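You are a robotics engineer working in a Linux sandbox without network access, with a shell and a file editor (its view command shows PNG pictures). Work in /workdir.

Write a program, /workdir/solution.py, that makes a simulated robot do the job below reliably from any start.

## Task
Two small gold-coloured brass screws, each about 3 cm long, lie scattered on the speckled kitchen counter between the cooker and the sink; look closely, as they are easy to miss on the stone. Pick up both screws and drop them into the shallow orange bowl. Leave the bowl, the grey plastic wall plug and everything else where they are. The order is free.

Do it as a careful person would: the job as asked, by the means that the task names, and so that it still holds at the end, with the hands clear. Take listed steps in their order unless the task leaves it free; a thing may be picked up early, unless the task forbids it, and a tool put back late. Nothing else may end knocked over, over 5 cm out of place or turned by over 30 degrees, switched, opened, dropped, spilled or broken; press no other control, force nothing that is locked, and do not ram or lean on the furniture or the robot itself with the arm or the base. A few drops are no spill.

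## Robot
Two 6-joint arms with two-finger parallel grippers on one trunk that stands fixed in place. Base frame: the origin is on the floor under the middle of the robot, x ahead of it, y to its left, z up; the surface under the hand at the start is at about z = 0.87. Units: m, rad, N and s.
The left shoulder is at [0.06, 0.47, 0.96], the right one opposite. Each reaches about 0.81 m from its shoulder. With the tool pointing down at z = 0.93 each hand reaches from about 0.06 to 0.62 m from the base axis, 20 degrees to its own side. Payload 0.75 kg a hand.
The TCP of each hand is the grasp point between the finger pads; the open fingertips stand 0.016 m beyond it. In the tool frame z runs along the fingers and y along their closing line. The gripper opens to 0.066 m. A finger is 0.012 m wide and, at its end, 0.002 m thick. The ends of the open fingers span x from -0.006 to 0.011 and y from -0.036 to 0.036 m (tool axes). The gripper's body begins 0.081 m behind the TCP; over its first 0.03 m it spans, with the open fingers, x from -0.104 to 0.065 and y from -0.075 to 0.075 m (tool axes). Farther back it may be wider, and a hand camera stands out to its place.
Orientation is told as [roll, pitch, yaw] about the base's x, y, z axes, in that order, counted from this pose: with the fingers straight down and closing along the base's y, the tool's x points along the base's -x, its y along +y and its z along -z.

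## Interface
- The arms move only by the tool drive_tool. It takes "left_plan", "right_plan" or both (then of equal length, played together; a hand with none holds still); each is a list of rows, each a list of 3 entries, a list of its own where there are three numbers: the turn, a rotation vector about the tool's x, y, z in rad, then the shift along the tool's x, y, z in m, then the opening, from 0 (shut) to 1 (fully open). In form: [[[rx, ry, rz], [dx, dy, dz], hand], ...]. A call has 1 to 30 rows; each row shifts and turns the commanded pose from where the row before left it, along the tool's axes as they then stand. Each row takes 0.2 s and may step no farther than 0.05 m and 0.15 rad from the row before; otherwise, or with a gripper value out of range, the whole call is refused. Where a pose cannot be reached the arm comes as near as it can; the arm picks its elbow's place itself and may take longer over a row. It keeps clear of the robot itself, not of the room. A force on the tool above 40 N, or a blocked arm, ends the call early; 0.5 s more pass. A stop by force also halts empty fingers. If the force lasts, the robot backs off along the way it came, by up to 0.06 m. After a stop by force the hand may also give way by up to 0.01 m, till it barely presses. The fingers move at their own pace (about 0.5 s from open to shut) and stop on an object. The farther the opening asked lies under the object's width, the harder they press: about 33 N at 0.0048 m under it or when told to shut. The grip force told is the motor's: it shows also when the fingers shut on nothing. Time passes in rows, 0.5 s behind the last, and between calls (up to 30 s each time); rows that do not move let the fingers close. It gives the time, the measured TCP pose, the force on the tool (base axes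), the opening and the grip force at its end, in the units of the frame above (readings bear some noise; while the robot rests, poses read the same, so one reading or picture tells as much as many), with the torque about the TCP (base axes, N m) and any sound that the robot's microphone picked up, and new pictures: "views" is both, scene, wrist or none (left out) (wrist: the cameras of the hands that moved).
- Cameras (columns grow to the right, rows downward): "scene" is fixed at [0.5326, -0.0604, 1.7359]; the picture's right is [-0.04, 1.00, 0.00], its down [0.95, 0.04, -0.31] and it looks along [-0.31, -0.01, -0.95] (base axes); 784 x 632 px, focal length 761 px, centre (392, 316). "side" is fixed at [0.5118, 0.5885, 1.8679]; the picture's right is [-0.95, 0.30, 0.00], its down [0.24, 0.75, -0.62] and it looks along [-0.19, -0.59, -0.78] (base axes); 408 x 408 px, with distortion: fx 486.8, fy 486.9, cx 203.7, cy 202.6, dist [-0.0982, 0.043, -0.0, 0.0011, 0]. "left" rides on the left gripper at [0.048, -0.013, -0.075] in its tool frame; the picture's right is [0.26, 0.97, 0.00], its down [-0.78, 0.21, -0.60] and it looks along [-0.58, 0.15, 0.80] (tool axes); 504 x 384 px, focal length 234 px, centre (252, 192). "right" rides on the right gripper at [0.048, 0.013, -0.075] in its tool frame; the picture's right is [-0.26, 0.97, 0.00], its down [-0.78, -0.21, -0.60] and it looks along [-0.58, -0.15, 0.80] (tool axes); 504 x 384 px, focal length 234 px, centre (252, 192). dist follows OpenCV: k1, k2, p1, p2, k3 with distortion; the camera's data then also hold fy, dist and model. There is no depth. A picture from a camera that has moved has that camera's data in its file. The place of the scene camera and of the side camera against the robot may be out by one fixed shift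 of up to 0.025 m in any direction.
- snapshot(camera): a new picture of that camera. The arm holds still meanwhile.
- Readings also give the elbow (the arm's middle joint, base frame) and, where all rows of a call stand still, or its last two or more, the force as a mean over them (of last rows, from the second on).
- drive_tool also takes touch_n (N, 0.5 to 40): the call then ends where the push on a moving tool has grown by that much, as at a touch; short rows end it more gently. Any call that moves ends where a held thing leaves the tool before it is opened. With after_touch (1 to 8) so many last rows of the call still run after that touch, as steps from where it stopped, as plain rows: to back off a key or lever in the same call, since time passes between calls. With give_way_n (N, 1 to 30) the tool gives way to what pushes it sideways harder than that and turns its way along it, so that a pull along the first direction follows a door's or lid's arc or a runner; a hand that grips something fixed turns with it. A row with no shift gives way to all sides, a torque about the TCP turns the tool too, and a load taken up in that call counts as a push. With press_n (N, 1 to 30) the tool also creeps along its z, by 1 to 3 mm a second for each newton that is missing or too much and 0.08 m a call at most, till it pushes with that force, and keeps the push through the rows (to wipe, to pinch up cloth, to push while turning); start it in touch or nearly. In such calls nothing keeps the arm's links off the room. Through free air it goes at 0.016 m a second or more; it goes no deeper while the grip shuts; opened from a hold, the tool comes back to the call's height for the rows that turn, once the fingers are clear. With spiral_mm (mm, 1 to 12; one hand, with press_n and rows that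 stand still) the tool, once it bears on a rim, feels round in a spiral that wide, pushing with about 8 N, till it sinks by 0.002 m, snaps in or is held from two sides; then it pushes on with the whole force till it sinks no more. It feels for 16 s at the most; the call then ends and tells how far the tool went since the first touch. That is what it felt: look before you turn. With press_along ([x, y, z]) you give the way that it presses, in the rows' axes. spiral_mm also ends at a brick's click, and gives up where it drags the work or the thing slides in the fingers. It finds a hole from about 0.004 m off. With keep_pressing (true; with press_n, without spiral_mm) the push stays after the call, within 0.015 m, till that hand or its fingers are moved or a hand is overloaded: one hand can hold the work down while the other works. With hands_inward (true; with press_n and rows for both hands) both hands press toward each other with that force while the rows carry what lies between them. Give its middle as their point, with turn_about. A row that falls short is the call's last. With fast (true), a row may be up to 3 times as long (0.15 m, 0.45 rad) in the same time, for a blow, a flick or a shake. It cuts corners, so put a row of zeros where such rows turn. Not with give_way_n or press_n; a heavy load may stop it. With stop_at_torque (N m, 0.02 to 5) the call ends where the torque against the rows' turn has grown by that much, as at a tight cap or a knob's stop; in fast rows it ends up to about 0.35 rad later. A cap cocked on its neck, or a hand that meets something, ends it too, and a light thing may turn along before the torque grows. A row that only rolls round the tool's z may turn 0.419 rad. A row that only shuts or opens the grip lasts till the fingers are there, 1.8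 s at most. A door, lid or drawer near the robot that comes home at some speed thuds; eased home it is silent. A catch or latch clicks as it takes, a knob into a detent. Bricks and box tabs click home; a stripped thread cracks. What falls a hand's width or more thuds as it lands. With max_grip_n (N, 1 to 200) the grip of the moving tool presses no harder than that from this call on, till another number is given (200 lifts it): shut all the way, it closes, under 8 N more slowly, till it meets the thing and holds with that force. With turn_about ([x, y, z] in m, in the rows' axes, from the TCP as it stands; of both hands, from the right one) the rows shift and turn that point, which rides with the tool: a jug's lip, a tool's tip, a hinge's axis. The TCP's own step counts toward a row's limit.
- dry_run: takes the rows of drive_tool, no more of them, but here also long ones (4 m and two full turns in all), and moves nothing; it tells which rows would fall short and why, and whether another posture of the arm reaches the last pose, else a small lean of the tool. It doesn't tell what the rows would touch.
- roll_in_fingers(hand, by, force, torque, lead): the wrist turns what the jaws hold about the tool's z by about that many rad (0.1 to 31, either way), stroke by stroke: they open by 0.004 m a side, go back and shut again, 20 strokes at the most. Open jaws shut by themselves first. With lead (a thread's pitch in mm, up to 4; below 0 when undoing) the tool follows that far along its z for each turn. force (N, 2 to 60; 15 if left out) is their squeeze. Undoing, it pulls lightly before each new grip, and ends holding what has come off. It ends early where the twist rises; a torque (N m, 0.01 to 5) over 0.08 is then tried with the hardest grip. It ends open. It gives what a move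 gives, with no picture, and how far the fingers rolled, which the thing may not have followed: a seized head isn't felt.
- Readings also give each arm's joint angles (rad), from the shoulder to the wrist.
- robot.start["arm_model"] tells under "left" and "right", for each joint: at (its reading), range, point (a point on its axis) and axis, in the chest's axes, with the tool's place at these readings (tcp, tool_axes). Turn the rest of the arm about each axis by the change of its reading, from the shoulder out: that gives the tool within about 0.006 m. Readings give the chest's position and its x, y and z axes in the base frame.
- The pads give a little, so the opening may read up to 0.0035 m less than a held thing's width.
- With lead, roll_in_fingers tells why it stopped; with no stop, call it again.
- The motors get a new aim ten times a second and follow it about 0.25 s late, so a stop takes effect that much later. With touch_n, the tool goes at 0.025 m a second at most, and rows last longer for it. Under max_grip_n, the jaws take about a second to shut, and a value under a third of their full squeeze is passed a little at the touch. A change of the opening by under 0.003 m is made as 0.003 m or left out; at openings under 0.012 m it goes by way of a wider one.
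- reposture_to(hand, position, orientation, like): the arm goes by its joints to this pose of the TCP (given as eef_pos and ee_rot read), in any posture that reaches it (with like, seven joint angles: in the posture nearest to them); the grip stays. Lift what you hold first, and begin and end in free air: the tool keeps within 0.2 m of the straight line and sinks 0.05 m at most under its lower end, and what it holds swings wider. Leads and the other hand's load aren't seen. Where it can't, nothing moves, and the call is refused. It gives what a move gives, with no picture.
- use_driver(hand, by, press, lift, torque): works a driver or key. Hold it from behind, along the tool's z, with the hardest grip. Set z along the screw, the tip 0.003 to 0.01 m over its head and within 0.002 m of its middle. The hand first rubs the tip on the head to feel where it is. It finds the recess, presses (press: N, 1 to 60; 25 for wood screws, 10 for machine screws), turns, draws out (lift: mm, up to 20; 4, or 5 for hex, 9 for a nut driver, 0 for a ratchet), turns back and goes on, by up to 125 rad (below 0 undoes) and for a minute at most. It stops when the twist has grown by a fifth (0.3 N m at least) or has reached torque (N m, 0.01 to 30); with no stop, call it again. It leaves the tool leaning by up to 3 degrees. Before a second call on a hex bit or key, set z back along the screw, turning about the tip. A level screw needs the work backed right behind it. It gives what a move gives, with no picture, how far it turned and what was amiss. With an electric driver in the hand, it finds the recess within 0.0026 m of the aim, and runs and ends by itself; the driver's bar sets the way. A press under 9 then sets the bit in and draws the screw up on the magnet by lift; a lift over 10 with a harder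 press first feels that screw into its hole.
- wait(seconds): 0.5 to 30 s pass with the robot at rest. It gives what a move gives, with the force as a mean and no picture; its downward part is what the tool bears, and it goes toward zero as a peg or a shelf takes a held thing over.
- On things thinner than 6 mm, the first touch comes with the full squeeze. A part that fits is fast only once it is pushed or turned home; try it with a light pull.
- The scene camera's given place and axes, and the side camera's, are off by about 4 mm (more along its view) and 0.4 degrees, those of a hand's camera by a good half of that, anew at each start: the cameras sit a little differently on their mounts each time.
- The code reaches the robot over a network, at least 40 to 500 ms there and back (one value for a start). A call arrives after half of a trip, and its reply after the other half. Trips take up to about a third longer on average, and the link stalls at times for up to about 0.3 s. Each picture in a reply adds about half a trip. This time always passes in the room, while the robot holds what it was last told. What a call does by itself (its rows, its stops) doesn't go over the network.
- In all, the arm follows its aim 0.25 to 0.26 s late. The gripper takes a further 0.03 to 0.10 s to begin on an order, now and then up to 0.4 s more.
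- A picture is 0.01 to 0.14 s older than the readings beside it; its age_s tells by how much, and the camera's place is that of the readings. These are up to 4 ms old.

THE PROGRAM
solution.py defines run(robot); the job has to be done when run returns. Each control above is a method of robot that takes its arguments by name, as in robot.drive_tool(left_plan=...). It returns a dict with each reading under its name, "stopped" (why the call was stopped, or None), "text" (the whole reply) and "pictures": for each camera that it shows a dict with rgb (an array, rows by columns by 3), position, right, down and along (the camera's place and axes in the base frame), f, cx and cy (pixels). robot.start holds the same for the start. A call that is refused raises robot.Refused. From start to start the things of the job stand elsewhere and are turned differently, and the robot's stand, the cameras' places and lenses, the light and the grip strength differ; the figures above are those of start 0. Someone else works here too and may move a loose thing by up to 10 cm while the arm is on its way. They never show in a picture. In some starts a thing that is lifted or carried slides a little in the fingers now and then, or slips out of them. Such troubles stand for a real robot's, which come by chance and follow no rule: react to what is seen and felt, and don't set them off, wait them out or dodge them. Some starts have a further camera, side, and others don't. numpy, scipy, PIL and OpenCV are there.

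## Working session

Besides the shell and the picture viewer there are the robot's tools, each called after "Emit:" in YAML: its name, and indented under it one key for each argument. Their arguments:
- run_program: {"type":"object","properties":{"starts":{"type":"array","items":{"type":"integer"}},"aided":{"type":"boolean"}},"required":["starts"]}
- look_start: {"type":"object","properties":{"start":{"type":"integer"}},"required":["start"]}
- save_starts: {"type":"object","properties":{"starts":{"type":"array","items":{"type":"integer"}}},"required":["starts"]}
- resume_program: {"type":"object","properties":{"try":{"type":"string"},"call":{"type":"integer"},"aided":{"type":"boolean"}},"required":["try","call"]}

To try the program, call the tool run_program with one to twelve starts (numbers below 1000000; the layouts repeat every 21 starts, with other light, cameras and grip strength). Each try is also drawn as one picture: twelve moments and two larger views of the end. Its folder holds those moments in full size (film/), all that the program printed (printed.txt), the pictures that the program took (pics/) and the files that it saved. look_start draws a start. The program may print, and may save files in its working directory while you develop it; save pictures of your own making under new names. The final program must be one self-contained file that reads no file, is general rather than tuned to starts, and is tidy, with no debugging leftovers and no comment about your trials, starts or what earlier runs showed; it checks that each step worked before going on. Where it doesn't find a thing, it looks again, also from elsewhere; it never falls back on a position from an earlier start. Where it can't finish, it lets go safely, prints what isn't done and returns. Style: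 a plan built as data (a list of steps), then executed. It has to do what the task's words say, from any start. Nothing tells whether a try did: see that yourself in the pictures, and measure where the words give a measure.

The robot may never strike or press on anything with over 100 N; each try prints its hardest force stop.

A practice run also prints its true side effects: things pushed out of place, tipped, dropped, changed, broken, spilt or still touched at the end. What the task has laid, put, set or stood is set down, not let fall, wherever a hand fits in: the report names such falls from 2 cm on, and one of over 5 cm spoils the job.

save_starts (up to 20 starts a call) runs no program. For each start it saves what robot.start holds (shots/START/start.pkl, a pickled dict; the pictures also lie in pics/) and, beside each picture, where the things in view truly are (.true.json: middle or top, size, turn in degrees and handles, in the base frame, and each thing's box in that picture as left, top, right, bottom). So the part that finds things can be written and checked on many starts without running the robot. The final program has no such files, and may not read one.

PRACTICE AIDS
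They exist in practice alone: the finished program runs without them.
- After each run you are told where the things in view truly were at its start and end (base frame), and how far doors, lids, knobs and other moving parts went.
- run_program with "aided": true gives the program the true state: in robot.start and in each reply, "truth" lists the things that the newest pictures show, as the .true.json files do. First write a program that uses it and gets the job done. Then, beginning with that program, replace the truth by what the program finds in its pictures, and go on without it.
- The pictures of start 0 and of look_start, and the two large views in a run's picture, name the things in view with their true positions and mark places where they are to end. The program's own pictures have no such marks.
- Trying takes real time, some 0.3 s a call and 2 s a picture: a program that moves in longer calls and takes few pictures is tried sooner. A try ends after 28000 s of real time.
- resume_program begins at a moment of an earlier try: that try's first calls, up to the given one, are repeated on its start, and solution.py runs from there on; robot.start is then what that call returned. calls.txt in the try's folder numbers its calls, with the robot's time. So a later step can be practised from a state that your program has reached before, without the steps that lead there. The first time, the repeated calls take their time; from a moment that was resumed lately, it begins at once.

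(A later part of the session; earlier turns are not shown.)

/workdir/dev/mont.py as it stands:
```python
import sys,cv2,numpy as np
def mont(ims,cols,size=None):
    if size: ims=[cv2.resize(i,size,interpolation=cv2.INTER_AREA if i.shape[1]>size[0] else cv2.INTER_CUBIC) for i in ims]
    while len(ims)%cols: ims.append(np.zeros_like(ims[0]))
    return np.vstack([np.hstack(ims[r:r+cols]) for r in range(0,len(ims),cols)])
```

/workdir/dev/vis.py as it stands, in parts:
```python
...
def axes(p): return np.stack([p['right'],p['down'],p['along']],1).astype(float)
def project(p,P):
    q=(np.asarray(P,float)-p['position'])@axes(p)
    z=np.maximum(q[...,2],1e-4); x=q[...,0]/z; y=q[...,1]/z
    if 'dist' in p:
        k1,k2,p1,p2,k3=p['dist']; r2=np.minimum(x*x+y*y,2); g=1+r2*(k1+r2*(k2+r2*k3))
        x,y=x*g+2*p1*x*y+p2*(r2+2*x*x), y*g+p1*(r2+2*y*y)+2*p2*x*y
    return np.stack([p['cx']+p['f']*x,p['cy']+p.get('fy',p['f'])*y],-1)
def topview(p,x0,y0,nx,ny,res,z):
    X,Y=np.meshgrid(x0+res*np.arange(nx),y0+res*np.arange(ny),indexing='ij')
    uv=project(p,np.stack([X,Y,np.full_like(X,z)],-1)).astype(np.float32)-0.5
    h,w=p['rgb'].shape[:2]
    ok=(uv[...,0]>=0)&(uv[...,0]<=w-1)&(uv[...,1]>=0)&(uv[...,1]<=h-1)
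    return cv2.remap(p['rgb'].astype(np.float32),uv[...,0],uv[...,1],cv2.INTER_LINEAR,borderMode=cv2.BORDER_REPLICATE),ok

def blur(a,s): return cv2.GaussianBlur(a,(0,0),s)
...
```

View /workdir/runs/003_start0/film.png

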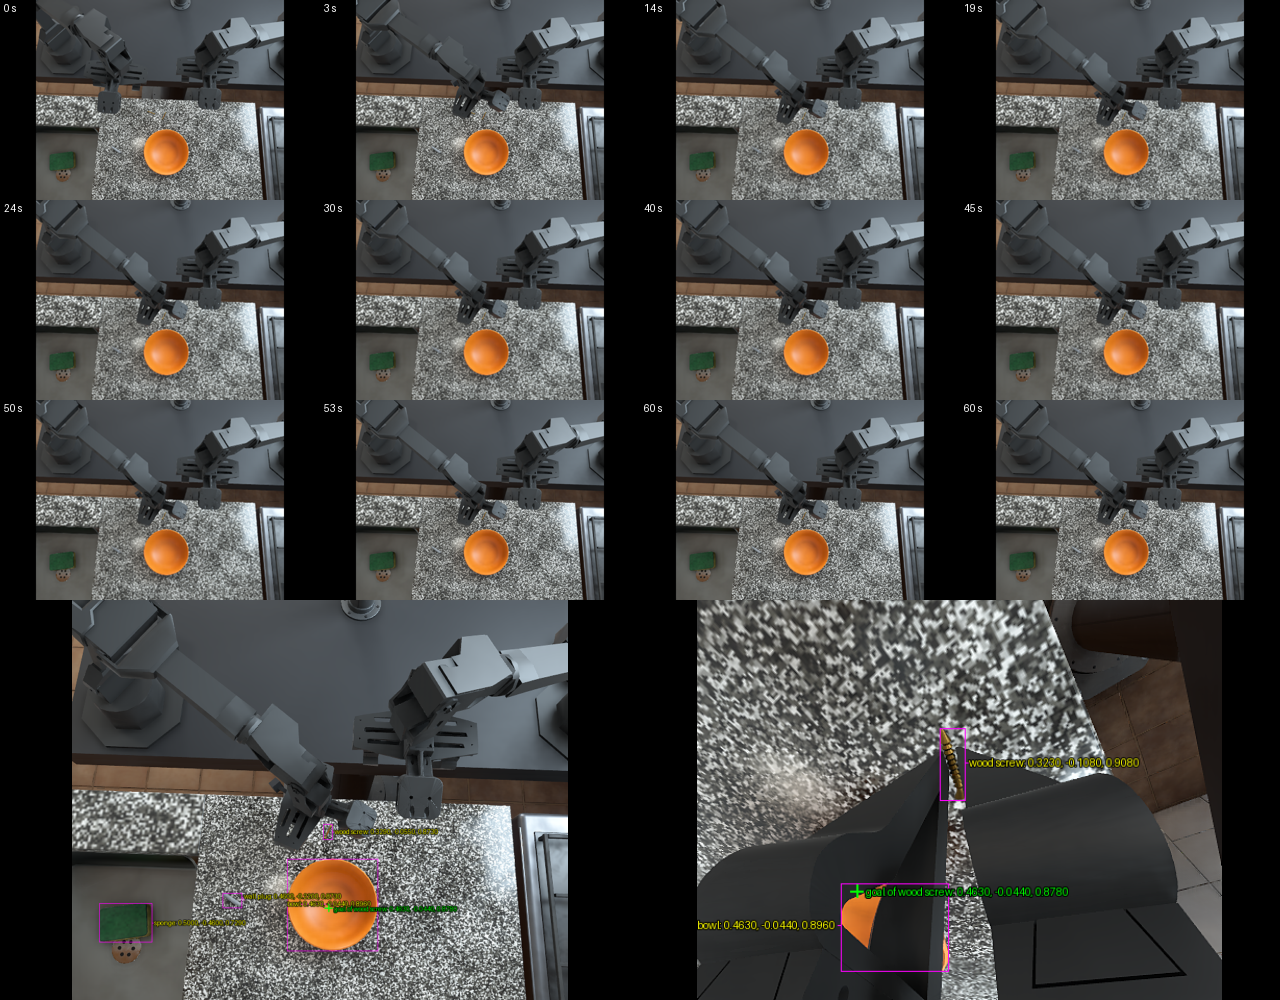

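```bash
cd /workdir; python3 -c "
import sys; sys.path.insert(0,'dev')
from mont import *
ims=[cv2.imread(f'runs/003_start0/pics/{i:03d}_right.png') for i in (1,3,4,5,7,55,56,57,58)]
cv2.imwrite(f'dev/m0.png',mont(ims,3,(630,480)))
"
```

```text
(no output)
```

View /workdir/dev/m0.png

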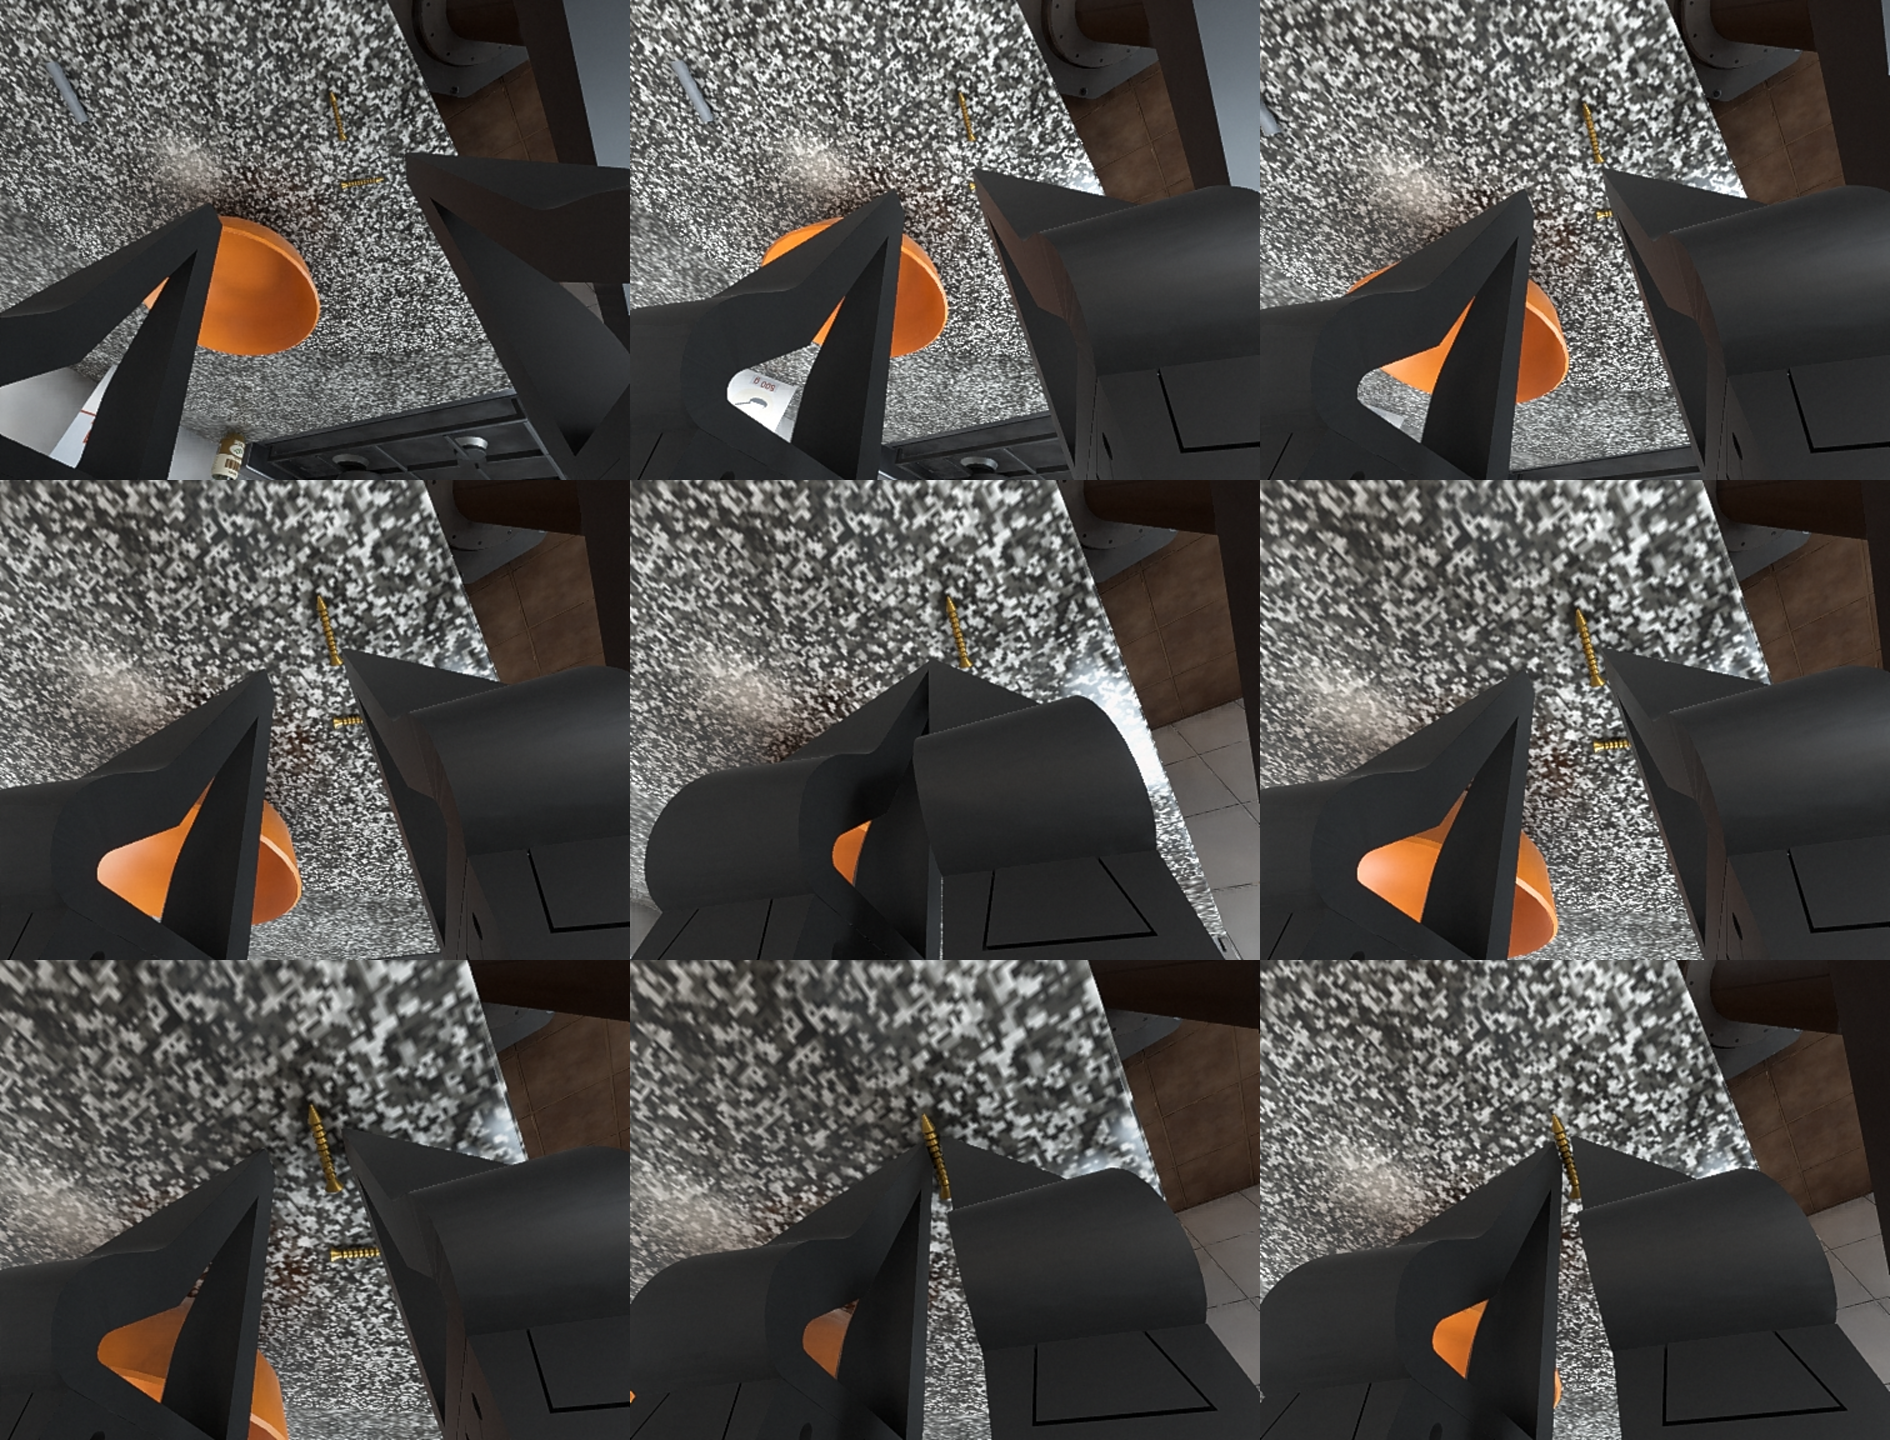

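```bash
cd /workdir; cat > dev/reg.py <<'E'
import numpy as np, cv2
from scipy.spatial.transform import Rotation as Rot
from scipy.optimize import least_squares
from vis import *
Z=0.87
def rays(p,uv):
    uv=np.asarray(uv,float)
    d=np.stack([(uv[...,0]-p['cx'])/p['f'],(uv[...,1]-p['cy'])/p['f'],np.ones(uv.shape[:-1])],-1)
    return d@axes(p).T
def onplane(p,uv,z):
    d=rays(p,uv); return p['position']+d*((z-p['position'][2])/d[...,2:])
def grain(m,ok):
    g=m.mean(2); d=blur(g,0.8)-blur(g,4)
    return (d/(np.sqrt(blur(d*d,6))+2)*ok).astype(np.float32)
def speckled(m,ok):
    g=m.mean(2); mean=blur(g,5); s=blur(g,0.8)
    gx=cv2.Sobel(s,cv2.CV_32F,1,0)/8; gy=cv2.Sobel(s,cv2.CV_32F,0,1)/8
    r=[]
    for a in np.arange(4)*np.pi/4:
        d=np.abs(gx*np.cos(a)+gy*np.sin(a))/(mean+15)
        r.append(cv2.medianBlur(np.clip(d*2000,0,255).astype(np.uint8),13)/2000)
    return np.min(r,0)*ok
def moved(p,dp,dR):
    q=dict(p); q['position']=p['position']+dp
    for k in ('right','down','along'): q[k]=dR@p[k]
    return q
X0,Y0,NX,NY=0.15,-0.55,700,1100
def register(ref,p,wide=45,verbose=False):
    for it,reach in enumerate((wide,6,3)):
        h=p['position'][2]-Z
        c=onplane(p,[p['cx'],p['cy']*0.55],Z)
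        n=int(np.clip(h*1000*1.0,100,200))
        i0=int((c[0]-X0)*1000)-n; j0=int((c[1]-Y0)*1000)-n
        m,ok=topview(p,X0+i0*.001-.00025,Y0+j0*.001-.00025,4*n,4*n,0.0005,Z)
        m=cv2.resize(m,(2*n,2*n),interpolation=cv2.INTER_AREA); ok=ok[::2,::2]
        good=cv2.blur((speckled(m,ok)>0.01).astype(np.float32),(29,29))>0.93
        g=grain(m,ok)
        A=[];B=[];S=[]
        r=14
        for i in range(r,2*n-r,14):
            for j in range(r,2*n-r,14):
                if not good[i,j]: continue
                a0,b0=i0+i-r-reach,j0+j-r-reach; w=2*(r+reach)+1
                if a0<0 or b0<0 or a0+w>NX or b0+w>NY: continue
                s=cv2.matchTemplate(ref[a0:a0+w,b0:b0+w],g[i-r:i+r+1,j-r:j+r+1],cv2.TM_CCORR)/(2*r+1)**2
                u,v=np.unravel_index(np.argmax(s),s.shape)
                if s[u,v]<0.25 or min(u,v)==0 or max(u,v)==2*reach: continue
                du=.5*(s[u-1,v]-s[u+1,v])/(s[u-1,v]-2*s[u,v]+s[u+1,v]); dv=.5*(s[u,v-1]-s[u,v+1])/(s[u,v-1]-2*s[u,v]+s[u,v+1])
                a=np.array([X0+(i0+i)*.001,Y0+(j0+j)*.001,Z]); A.append(a); B.append(a+[(u+du-reach)*.001,(v+dv-reach)*.001,0]); S.append(s[u,v])
        if len(A)<8: return None
        A=np.array(A);B=np.array(B)
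        H,inl=cv2.findHomography(A[:,:2]*1000,B[:,:2]*1000,cv2.RANSAC,1.5,maxIters=5000)
        if H is None or inl.sum()<8: return None
        inl=inl.ravel()>0
        uv=project(p,A[inl])
        f=lambda x:((onplane(moved(p,x[:3],Rot.from_rotvec(x[3:]).as_matrix()),uv,Z)-B[inl])[:,:2]*1000).ravel()
        s=least_squares(f,np.zeros(6),loss='soft_l1',f_scale=0.3,x_scale=[.001]*3+[.01]*3)
        p=moved(p,s.x[:3],Rot.from_rotvec(s.x[3:]).as_matrix())
        if verbose: print('   it',it,'n',len(A),'inl',inl.sum(),'ncc',np.median(S).round(2),'rms',np.sqrt(np.mean(s.fun**2)).round(2))
    p['n']=inl.sum()
    return p
E
cat > dev/t3.py <<'E'
import sys,time; sys.path.insert(0,'dev')
from mont import *; from reg import *
import json,pickle
L=pickle.load(open('runs/003_start0/log.pkl','rb'))
ref=grain(*topview(L[0]['pictures']['scene'],X0,Y0,NX,NY,.001,Z))
R0=np.diag([-1.,1,-1])
for r in L:
    p=r['pictures'].get('right')
    if p is None: continue
    t0=time.time()
    q=register(ref,p,verbose=False)
    if q is None: print('fail'); continue
    dR=axes(q)@np.linalg.inv(axes(p))
    tcp=np.array(r['right_eef_pos']); R=Rot.from_euler('xyz',r['right_ee_rot']).as_matrix()@R0
    tip=tcp+R[:,2]*0.016
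    tip2=q['position']+dR@(tip-p['position'])
    print(f"{time.time()-t0:.1f}s",q['n'],'tip',tip.round(4),'dtip',((tip2-tip)*1e3).round(1),'dcam',((q['position']-p['position'])*1e3).round(1),'rot',np.degrees(Rot.from_matrix(dR).as_rotvec()).round(2),'h',round((tip2[2]-Z)*1e3,1), 'camtool',(R.T@(p['position']-tcp)).round(4))
for i in range(0,40):
    s=pickle.load(open(f'shots/{i}/start.pkl','rb'))
    ref=grain(*topview(s['pictures']['scene'],X0,Y0,NX,NY,.001,Z))
    line=str(i)
    for h in('left','right'):
        p=s['pictures'][h]; q=register(ref,p)
        if q is None: line+=f" | {h} fail {np.round(s[h+'_eef_pos'],2)}"; continue
        dR=axes(q)@np.linalg.inv(axes(p))
        line+=f" | {h} {q['n']} {((q['position']-p['position'])*1e3).round(0)} {np.degrees(Rot.from_matrix(dR).as_rotvec()).round(1)}"
    print(line)
E
python3 dev/t3.py
```

```text
0.4s 291 tip [ 0.3028 -0.1836  1.0925] dtip [-6.5  3.5 -4.6] dcam [-10.8  11.7  -8.5] rot [-3.65 -3.25 -2.93] h 217.9 camtool [ 0.0478  0.0123 -0.0752]
0.4s 220 tip [ 0.3183 -0.1068  0.9894] dtip [-8.7  3.1 -5.1] dcam [-15.7  10.   -4.7] rot [-3.69 -3.62 -1.86] h 114.3 camtool [ 0.0479  0.0123 -0.0752]
0.3s 182 tip [ 0.3184 -0.106   0.9878] dtip [-8.9  3.2 -5.5] dcam [-15.8  10.1  -5. ] rot [-3.72 -3.6  -1.77] h 112.3 camtool [ 0.0478  0.0123 -0.0752]
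0.2s 117 tip [ 0.3192 -0.104   0.942 ] dtip [-9.   2.8 -5. ] dcam [-15.3   9.3  -4.4] rot [-3.7  -3.48 -1.17] h 67.0 camtool [ 0.0475  0.0124 -0.0752]
0.2s 73 tip [ 0.3196 -0.1025  0.9122] dtip [-9.2  2.7 -4.9] dcam [-15.1   8.9  -4.3] rot [-3.64 -3.39 -0.77] h 37.3 camtool [ 0.0477  0.0124 -0.075 ]
0.1s 57 tip [ 0.3197 -0.1023  0.9097] dtip [-9.1  2.8 -5.4] dcam [-14.9   8.9  -4.8] rot [-3.6  -3.36 -0.71] h 34.3 camtool [ 0.0478  0.0125 -0.0753]
0.1s 69 tip [ 0.3193 -0.1031  0.9092] dtip [-9.2  2.8 -5.3] dcam [-15.    9.   -4.6] rot [-3.66 -3.35 -0.7 ] h 33.9 camtool [ 0.0479  0.0124 -0.0751]
0.1s 48 tip [ 0.3205 -0.1031  0.8937] dtip [-9.4  2.8 -5.4] dcam [-15.    8.8  -4.7] rot [-3.63 -3.31 -0.55] h 18.3 camtool [ 0.0477  0.0124 -0.0751]
0.1s 34 tip [ 0.3208 -0.1021  0.8741] dtip [-9.8  2.7 -5.4] dcam [-15.1   8.5  -4.6] rot [-3.57 -3.2  -0.27] h -1.3 camtool [ 0.0476  0.0121 -0.0751]
0.1s 27 tip [ 0.3193 -0.1044  0.8746] dtip [-9.4  2.8 -5.8] dcam [-14.8   8.7  -5.2] rot [-3.6  -3.27 -0.28] h -1.2 camtool [ 0.048   0.0123 -0.0753]
0.1s 55 tip [ 0.318  -0.106   0.9087] dtip [-9.   2.6 -5.8] dcam [-15.1   8.9  -5.2] rot [-3.68 -3.5  -0.71] h 33.0 camtool [ 0.0478  0.0124 -0.0748]
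0 | left 321 [-19.  -1.  -1.] [-1.1 -0.1 -1.3] | right 291 [-11.  12.  -8.] [-3.7 -3.3 -2.9]
1 | left 52 [ 9. -2. -0.] [-3.5 -0.9  0.4] | right 128 [17.  4. -6.] [-0.7 -0.5  1.1]
2 | left 204 [ -3. -12.  -0.] [ 0.7  1.2 -1.2] | right 292 [-12. -13.   3.] [3.4 0.5 0.7]
3 | left 250 [-4. 16.  3.] [-1.1  1.8  1.2] | right 266 [ 1. 21. -4.] [-1.2 -2.4 -3.2]
4 | left fail [0.4  0.47 1.1 ] | right 176 [-16.  17.  -3.] [ 0.   0.1 -1. ]
5 | left 192 [-10.  -6.  -0.] [-2.4 -0.4 -1. ] | right 245 [-10.  -4.   0.] [-0.2 -1.2 -1.5]
6 | left 140 [ 13. -15.  -7.] [-0.4 -1.   1.3] | right 117 [14. -1. -5.] [ 0.9  0.2 -0.6]
7 | left 157 [  7. -23.  -7.] [ 1.  -0.8  2.3] | right fail [ 0.3  -0.47  1.16]
8 | left fail [0.4  0.47 1.1 ] | right 294 [ -7. -18.  -5.] [0.4 1.7 3. ]
9 | left 307 [14. 10. -4.] [ 1.2  1.8 -2.1] | right 304 [16. -7.  1.] [-0.4  3.5 -0.8]
10 | left fail [0.4  0.47 1.14] | right 292 [ -6. -12.   2.] [ 3.9  0.8 -0.1]
11 | left 44 [-2.  8. -0.] [-2.4  0.6 -1.4] | right 46 [-1. 12. -5.] [-0.5 -0.2  1.9]
12 | left 278 [ 13. -19.  -6.] [ 2.2 -2.2 -2.9] | right 310 [ 14. -18.  -1.] [4.1 1.7 5. ]
13 | left 248 [-10. -12. -12.] [ 0.1 -2.7  1.6] | right 181 [-12. -10.  -5.] [-0.6  1.3  5.2]
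14 | left fail [0.4  0.47 1.12] | right 274 [-15.   6.  -9.] [-4.3 -4.8  0.6]
15 | left 119 [20. -6. -4.] [0.4 1.7 1.1] | right 380 [ 21.  -6. -10.] [-2.6 -2.5  2. ]
16 | left 354 [18.  5. -6.] [ 1.9 -1.3  2.4] | right 279 [14.  7.  6.] [ 2.7  3.2 -0.3]
17 | left 184 [-3. -3. -4.] [ 2.1 -1.4 -2. ] | right fail [ 0.3  -0.47  1.16]
18 | left 249 [11.  6. -0.] [-0.8  1.9 -2.9] | right 337 [ 7. 12. -1.] [ 0.7 -2.4 -1.5]
19 | left 200 [-11.   6.   2.] [-3.1  0.6  1. ] | right 343 [-11.   1.   5.] [3.2 2.1 2. ]
20 | left 120 [12. -9. -3.] [ 5.3 -1.7 -0.1] | right 116 [ 5. -9. -8.] [ 1.  -1.8  2.6]
21 | left 271 [  6. -12.  -3.] [-1.2  0.1 -0.6] | right 285 [12. -5. -5.] [-3.8 -3.7 -2.5]
22 | left 119 [  7. -10.  -5.] [-3.3  0.9 -0. ] | right 16 [ 19. -22. -28.] [ 3.1 -0.3  1.3]
23 | left 278 [13. -6. -1.] [ 0.9  1.  -1. ] | right 315 [ 2. -8. -5.] [3.6 0.6 1.2]
24 | left 233 [ 4. -5. -0.] [-0.8  2.   1.3] | right 287 [ 5.  2. -3.] [-1.1 -2.6 -3. ]
25 | left fail [0.3  0.47 1.16] | right 234 [19.  0. -4.] [ 0.   0.1 -0.4]
26 | left 179 [ 11. -21.  -8.] [-2.6 -0.8 -0.5] | right 99 [ 17. -16.  -2.] [-1.   0.3 -1.6]
27 | left 199 [-15.   2.  -1.] [-0.7 -0.8  1.2] | right 124 [-11.  11.  -4.] [ 1.  -0.1 -1.1]
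28 | left 20 [-13. -20.   6.] [ 2.3 -0.3  2.2] | right 29 [-18. -14. -11.] [ 1.  -0.5  2.5]
29 | left 282 [-10.   1.   0.] [ 1.8  1.5 -0.3] | right 219 [-13.  -7.   4.] [-0.   2.2  3.3]
30 | left 182 [ 9. 11. -3.] [ 1.1  1.5 -2. ] | right 157 [ 6. -4.  5.] [-0.2  3.5 -1.3]
31 | left fail [0.3  0.47 1.15] | right 335 [-18.  -3.   4.] [3.8 1.7 0.1]
32 | left 118 [  3. -19.  -5.] [-1.9  1.1 -2. ] | right 104 [  3. -21.  -5.] [-0.1  0.4  1.5]
33 | left 265 [-9.  1. -8.] [ 2.1 -2.1 -3.1] | right 143 [-18.   4.   3.] [4.2 1.2 4.5]
34 | left 241 [-10.  -7.  -6.] [-0.3 -2.7  1.7] | right 246 [-6. -5. -3.] [-0.8  1.3  5.2]
35 | left fail [0.4  0.47 1.1 ] | right 71 [16. 17. -6.] [-6.7 -2.6  0.5]
36 | left 168 [2. 9. 1.] [0.5 1.3 1.4] | right 359 [ 7.  7. -7.] [-2.6 -2.6  2.1]
37 | left 371 [ 8. -4. -3.] [ 1.8 -1.   3.4] | right 298 [ 9. -3.  2.] [2.8 3.2 0.3]
38 | left 147 [18. 15. -9.] [ 2.1 -1.7 -2. ] | right 200 [13. 16. -4.] [-0.2 -0.6 -1.8]
39 | left 264 [-4. 15. -2.] [-0.5  2.1 -3.2] | right 371 [-12.  18.  -2.] [ 0.8 -2.2 -2.1]
```

```bash
cd /workdir; cat > solution.py <<'E'
import numpy as np, pickle
from scipy.spatial.transform import Rotation as Rot
R0=np.diag([-1.,1,-1])
LOG=[]
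def pose(r,h): return np.array(r[h+'_eef_pos']), Rot.from_euler('xyz',r[h+'_ee_rot']).as_matrix()@R0
def rows(p,R,p1,R1,hand,step=0.03,turn=0.12):
    rv=Rot.from_matrix(R.T@R1).as_rotvec()
    n=max(1,int(np.ceil(max(np.linalg.norm(p1-p)/step,np.linalg.norm(rv)/turn))))
    out=[]
    for i in range(n):
        Ri=R@Rot.from_rotvec(rv*i/n).as_matrix()
        out.append([(rv/n).tolist(),(Ri.T@(p1-p)/n).tolist(),hand])
    return out
def run(robot):
    r=robot.start
    C={h:pose(r,h) for h in ('left','right')}
    def go(h,p1,R1,hand,views='wrist',extra=0,**kw):
        nonlocal r
        pl=rows(*C[h],np.array(p1),R1,hand)+[[[0,0,0],[0,0,0],hand]]*extra
        r=robot.drive_tool(**{h+'_plan':pl},views=views,**kw)
        p,R=C[h]=np.array(p1),R1
        q,Q=pose(r,h)
        print('t',r['time'],'cmd',p.round(4),'err mm',((q-p)*1e3).round(1),'deg',np.degrees(Rot.from_matrix(Q@R.T).as_rotvec()).round(2),'F',r[h+'_wrist_force'],'w',r[h+'_width'],r[h+'_grasp_force'],r['stopped'])
        LOG.append(dict(r))
    go('left',[0.3,0.47,1.15],R0,1.0,'none')
    cam=r0=robot.start['pictures']['scene']
    P=np.array([0.50,-0.02,1.15])
    v=P-cam['position']; v/=np.linalg.norm(v)
    z=P-np.array([0.06,-0.47,1.15]); z-=v*(z@v); z/=np.linalg.norm(z)
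    G=np.stack([v,np.cross(z,v),z],1)
    go('right',P,G,0.33,'both',3)
    print(robot.dry_run(right_plan=[[[0,0,0],[0,0,0.3],1]]))
    G2=G@Rot.from_rotvec([0,0,np.pi/2]).as_matrix()
    go('right',P,G2,0.33,'both',3)
    s=robot.snapshot(camera='side'); print(s.keys(), s['pictures'].keys(), s['text'])
    s=robot.snapshot(camera='right'); print(s.keys(), s['pictures'].keys(), s['text'])
    go('right',[0.3,-0.47,1.15],R0,1.0,'both')
    pickle.dump([dict(robot.start)]+LOG,open('log.pkl','wb'))
E
```

```text
(no output)
```

Emit:
run_program:
  starts: [9]
  aided: true

```text
start 9: the program ran to its end; ended at 18 s after 7 calls; force stops 0; side effects: none; picture: runs/004_start9/film.png
truly, at the start (base frame, m): wood screw middle [0.46, 0.059, 0.873], turned -125.0 degrees; bowl middle [0.56, -0.001, 0.896], turned 89.0 degrees; wood screw middle [0.446, -0.156, 0.873], turned -100.0 degrees; wall plug middle [0.585, -0.16, 0.873], turned -30.0 degrees
truly, at the end (base frame, m): wood screw middle [0.46, 0.059, 0.873], turned -125.0 degrees; bowl middle [0.56, -0.001, 0.896], turned 89.0 degrees; wood screw middle [0.446, -0.156, 0.873], turned -100.0 degrees; milk jug middle [0.633, 0.451, 0.94], turned -110.0 degrees; back right burner knob middle [0.264, 0.47, 0.735], turned to 0.0 degrees (shut 0.0, open 160.0); back left burner knob middle [0.264, 0.57, 0.735], turned to 0.0 degrees (shut 0.0, open 160.0); front right burner knob middle [0.264, 0.37, 0.735], turned to 0.0 degrees (shut 0.0, open 160.0)
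truly, parts that move: back right burner knob turns from 0 (shut) to 160 (open) degrees: 0 at the start, 0 to 0 on the way, 0 at the end; back left burner knob turns from 0 (shut) to 160 (open) degrees: 0 at the start, 0 to 0 on the way, 0 at the end; front right burner knob turns from 0 (shut) to 160 (open) degrees: 0 at the start, 0 to 0 on the way, 0 at the end
 1.15] err mm [-2.1 -1.8  0.5] deg [-0.22  0.33  0.07] F [-10.9, -10.5, -2.4] w 0.022 0.0 None
{'stopped': None, 'text': 'right hand would fall short: row 1 (row 1: the arm is stretched; short by 0.16 m and 0.0 rad; no clear posture reaches the last pose from here)', 'right hand would fall short': 'row 1 (row 1: the arm is stretched; short by 0.16 m and 0.0 rad; no clear posture reaches the last pose from here)', 'truth': [{'name': 'wood screw', 'centre': [0.46, 0.059, 0.873], 'size': [0.007, 0.03, 0.006], 'yaw': -125.0, 'tilt': 0, 'foot_top_z': [0.87, 0.876]}, {'name': 'bowl', 'centre': [0.56, -0.001, 0.896], 'size': [0.15, 0.143, 0.051], 'yaw': 89.0, 'tilt': 0, 'foot_top_z': [0.87, 0.921]}, {'name': 'wood screw', 'centre': [0.446, -0.156, 0.873], 'size': [0.007, 0.03, 0.006], 'yaw': -100.0, 'tilt': 0, 'foot_top_z': [0.87, 0.876]}, {'name': 'wall plug', 'centre': [0.585, -0.16, 0.873], 'size': [0.008, 0.036, 0.007], 'yaw': -30.0, 'tilt': 0, 'foot_top_z': [0.87, 0.877]}, {'name': 'salt box', 'centre': [0.77, 0.04, 0.94], 'size': [0.085, 0.045, 0.14], 'yaw': -70.0, 'tilt': 0, 'foot_top_z': [0.87, 1.01]}, {'name': 'milk jug', 'centre': [0.633, 0.451, 0.94], 'size': [0.14, 0.099, 0.11], 'yaw': -110.0, 'tilt': 0, 'foot_top_z': [0.885, 0.995], 'handles': [[0.612, 0.393, 0.945]]}, {'name': 'back right burner knob', 'centre': [0.264, 0.47, 0.735], 'handles': [[0.253, 0.47, 0.735]], 'moves': 'turns', 'axis': [1.0, 0.0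, 0.0], 'pivot': [0.275, 0.47, 0.735], 'now': 0.0, 'shut_open': [0.0, 160.0]}, {'name': 'back left burner knob', 'centre': [0.264, 0.57, 0.735], 'handles': [[0.253, 0.57, 0.735]], 'moves': 'turns', 'axis': [1.0, 0.0, 0.0], 'pivot': [0.275, 0.57, 0.735], 'now': 0.0, 'shut_open': [0.0, 160.0]}, {'name': 'front right burner knob', 'centre': [0.264, 0.37, 0.735], 'handles': [[0.253, 0.37, 0.735]], 'moves': 'turns', 'axis': [1.0, 0.0, 0.0], 'pivot': [0.275, 0.37, 0.735], 'now': 0.0, 'shut_open': [0.0, 160.0]}, {'name': 'spice jar', 'centre': [0.77, 0.245, 0.915], 'size': [0.044, 0.044, 0.09], 'yaw': -90.0, 'tilt': 0, 'foot_top_z': [0.87, 0.96]}], 'pictures': {}}
t 12.2 cmd [ 0.5  -0.02  1.15] err mm [-1.  -1.7  1.9] deg [0.15 0.18 0.18] F [-2.0, -2.1, 2.1] w 0.022 0.0 None
dict_keys(['stopped', 'text', 'taken', 'truth', 'pictures']) dict_keys(['side']) taken
dict_keys(['stopped', 'text', 'taken', 'truth', 'pictures']) dict_keys(['right']) taken
t 17.8 cmd [ 0.3  -0.47  1.15] err mm [ 4.4 -0.4 -1.7] deg [1.49 0.57 0.11] F [12.1, 0.8, 8.0] w 0.0661 0.0 None
```

```bash
cd /workdir; cat > dev/t4.py <<'E'
import sys; sys.path.insert(0,'dev')
from mont import *; from reg import *
import pickle
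L=pickle.load(open('runs/004_start9/log.pkl','rb'))
R0=np.diag([-1.,1,-1]); ims=[]
for r,ax in ((L[2],1),(L[3],0)):
    p=r['pictures']['scene']; tcp=np.array(r['right_eef_pos']); R=Rot.from_euler('xyz',r['right_ee_rot']).as_matrix()@R0
    a,b=np.meshgrid(np.arange(-0.2,0.04,0.00025),np.arange(-0.12,0.12,0.00025),indexing='ij')
    uv=project(p,tcp+a[...,None]*R[:,2]+b[...,None]*R[:,ax]).astype(np.float32)-.5
    im=cv2.remap(p['rgb'],uv[...,0],uv[...,1],cv2.INTER_CUBIC)[...,::-1]
    im=((im/255.)**0.6*255).astype(np.uint8).copy()
    for k in range(0,960,40):
        im[k,::4]=(0,255,0); im[::4,k]=(0,255,0)
    im[800,:]=(0,0,255); im[:,480]=(0,0,255)
    ims.append(im)
cv2.imwrite('dev/m0.png',mont(ims,2))
E
python3 dev/t4.py
```

```text
(no output)
```

View /workdir/dev/m0.png

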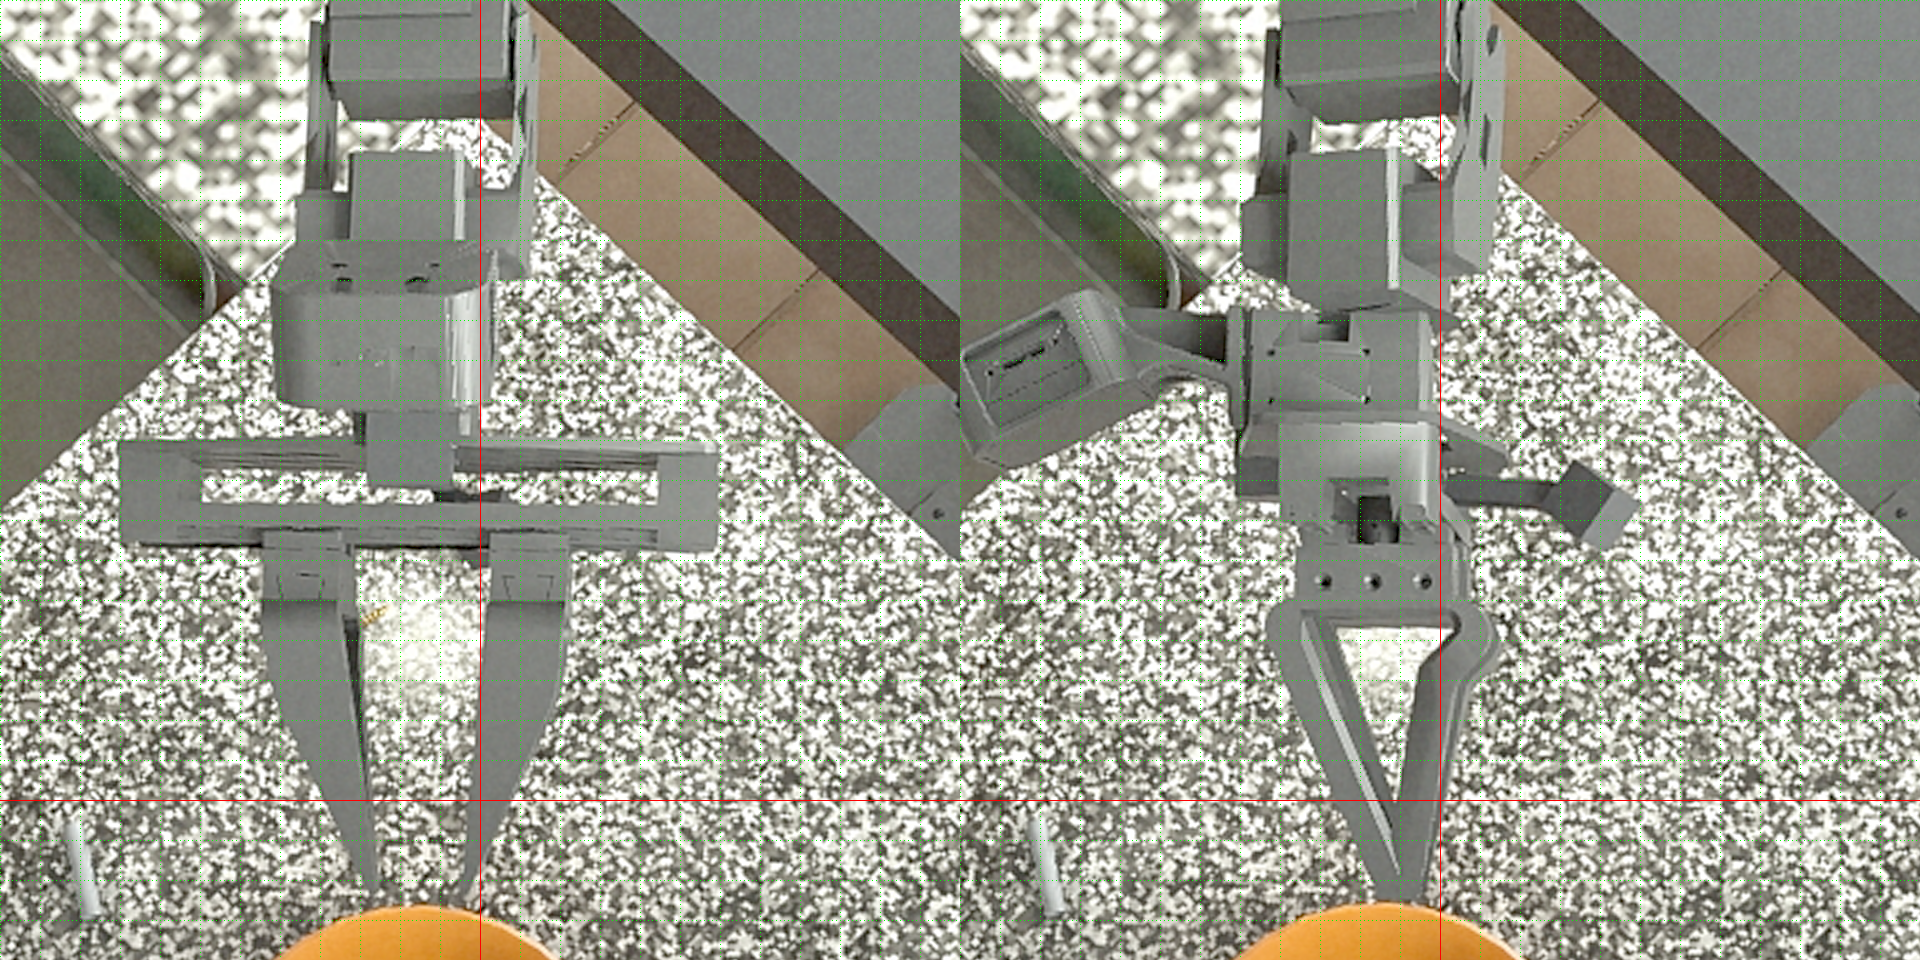

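```bash
cd /workdir; cat > dev/t5.py <<'E'
import sys,time; sys.path.insert(0,'dev')
from mont import *; from reg import *
import json,pickle
L=pickle.load(open('runs/003_start0/log.pkl','rb'))
R0=np.diag([-1.,1,-1])
ref=grain(*topview(L[0]['pictures']['scene'],X0,Y0,NX,NY,.001,Z))
W=[r for r in L if 'right' in r['pictures']]
ims=[]
for r in (W[1],W[8],W[9]):
    p=r['pictures']['right']; tcp=np.array(r['right_eef_pos']); R=Rot.from_euler('xyz',r['right_ee_rot']).as_matrix()@R0
    im=cv2.resize(((p['rgb'][...,::-1]/255.)**0.6*255).astype(np.uint8)[90:230,150:350],None,fx=4,fy=4,interpolation=cv2.INTER_CUBIC)
    w=r['right_width']
    for x in (-0.006,0,0.006,0.011):
        for s in (-1,1):
            u=(project(p,tcp+R@[x,s*w/2,0.016])-[150,90])*4
            cv2.circle(im,tuple(u.astype(int)),3,(0,0,255) if x==0 else (0,255,0),-1)
    ims.append(im)
# bowl profile overlay
C=np.array([0.463-0.013,-0.044+0.0025])
for r in (W[0],W[1],W[3]):
    q=register(ref,r['pictures']['right'])
    im=cv2.resize(q['rgb'][...,::-1],None,fx=3,fy=3,interpolation=cv2.INTER_CUBIC)
    for h,rad in ((0.051,0.0735),(0.035,0.067),(0.02,0.056),(0.008,0.042)):
        a=np.linspace(0,2*np.pi,60)
        u=project(q,np.stack([C[0]+rad*np.cos(a),C[1]+rad*np.sin(a),0*a+Z+h],1))*3
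        for v in u: cv2.circle(im,tuple(v.astype(int)),2,(0,255,0),-1)
    o=(q['rgb'][...,0].astype(int)-q['rgb'][...,2]>100); c=np.argwhere(o).mean(0).astype(int)*3
    a0=int(np.clip(c[0]-280,0,im.shape[0]-560)); b0=int(np.clip(c[1]-400,0,im.shape[1]-800))
    ims.append(im[a0:a0+560,b0:b0+800])
cv2.imwrite('dev/m0.png',mont(ims,3,(640,448)))
E
python3 dev/t5.py
```

```text
(no output)
```

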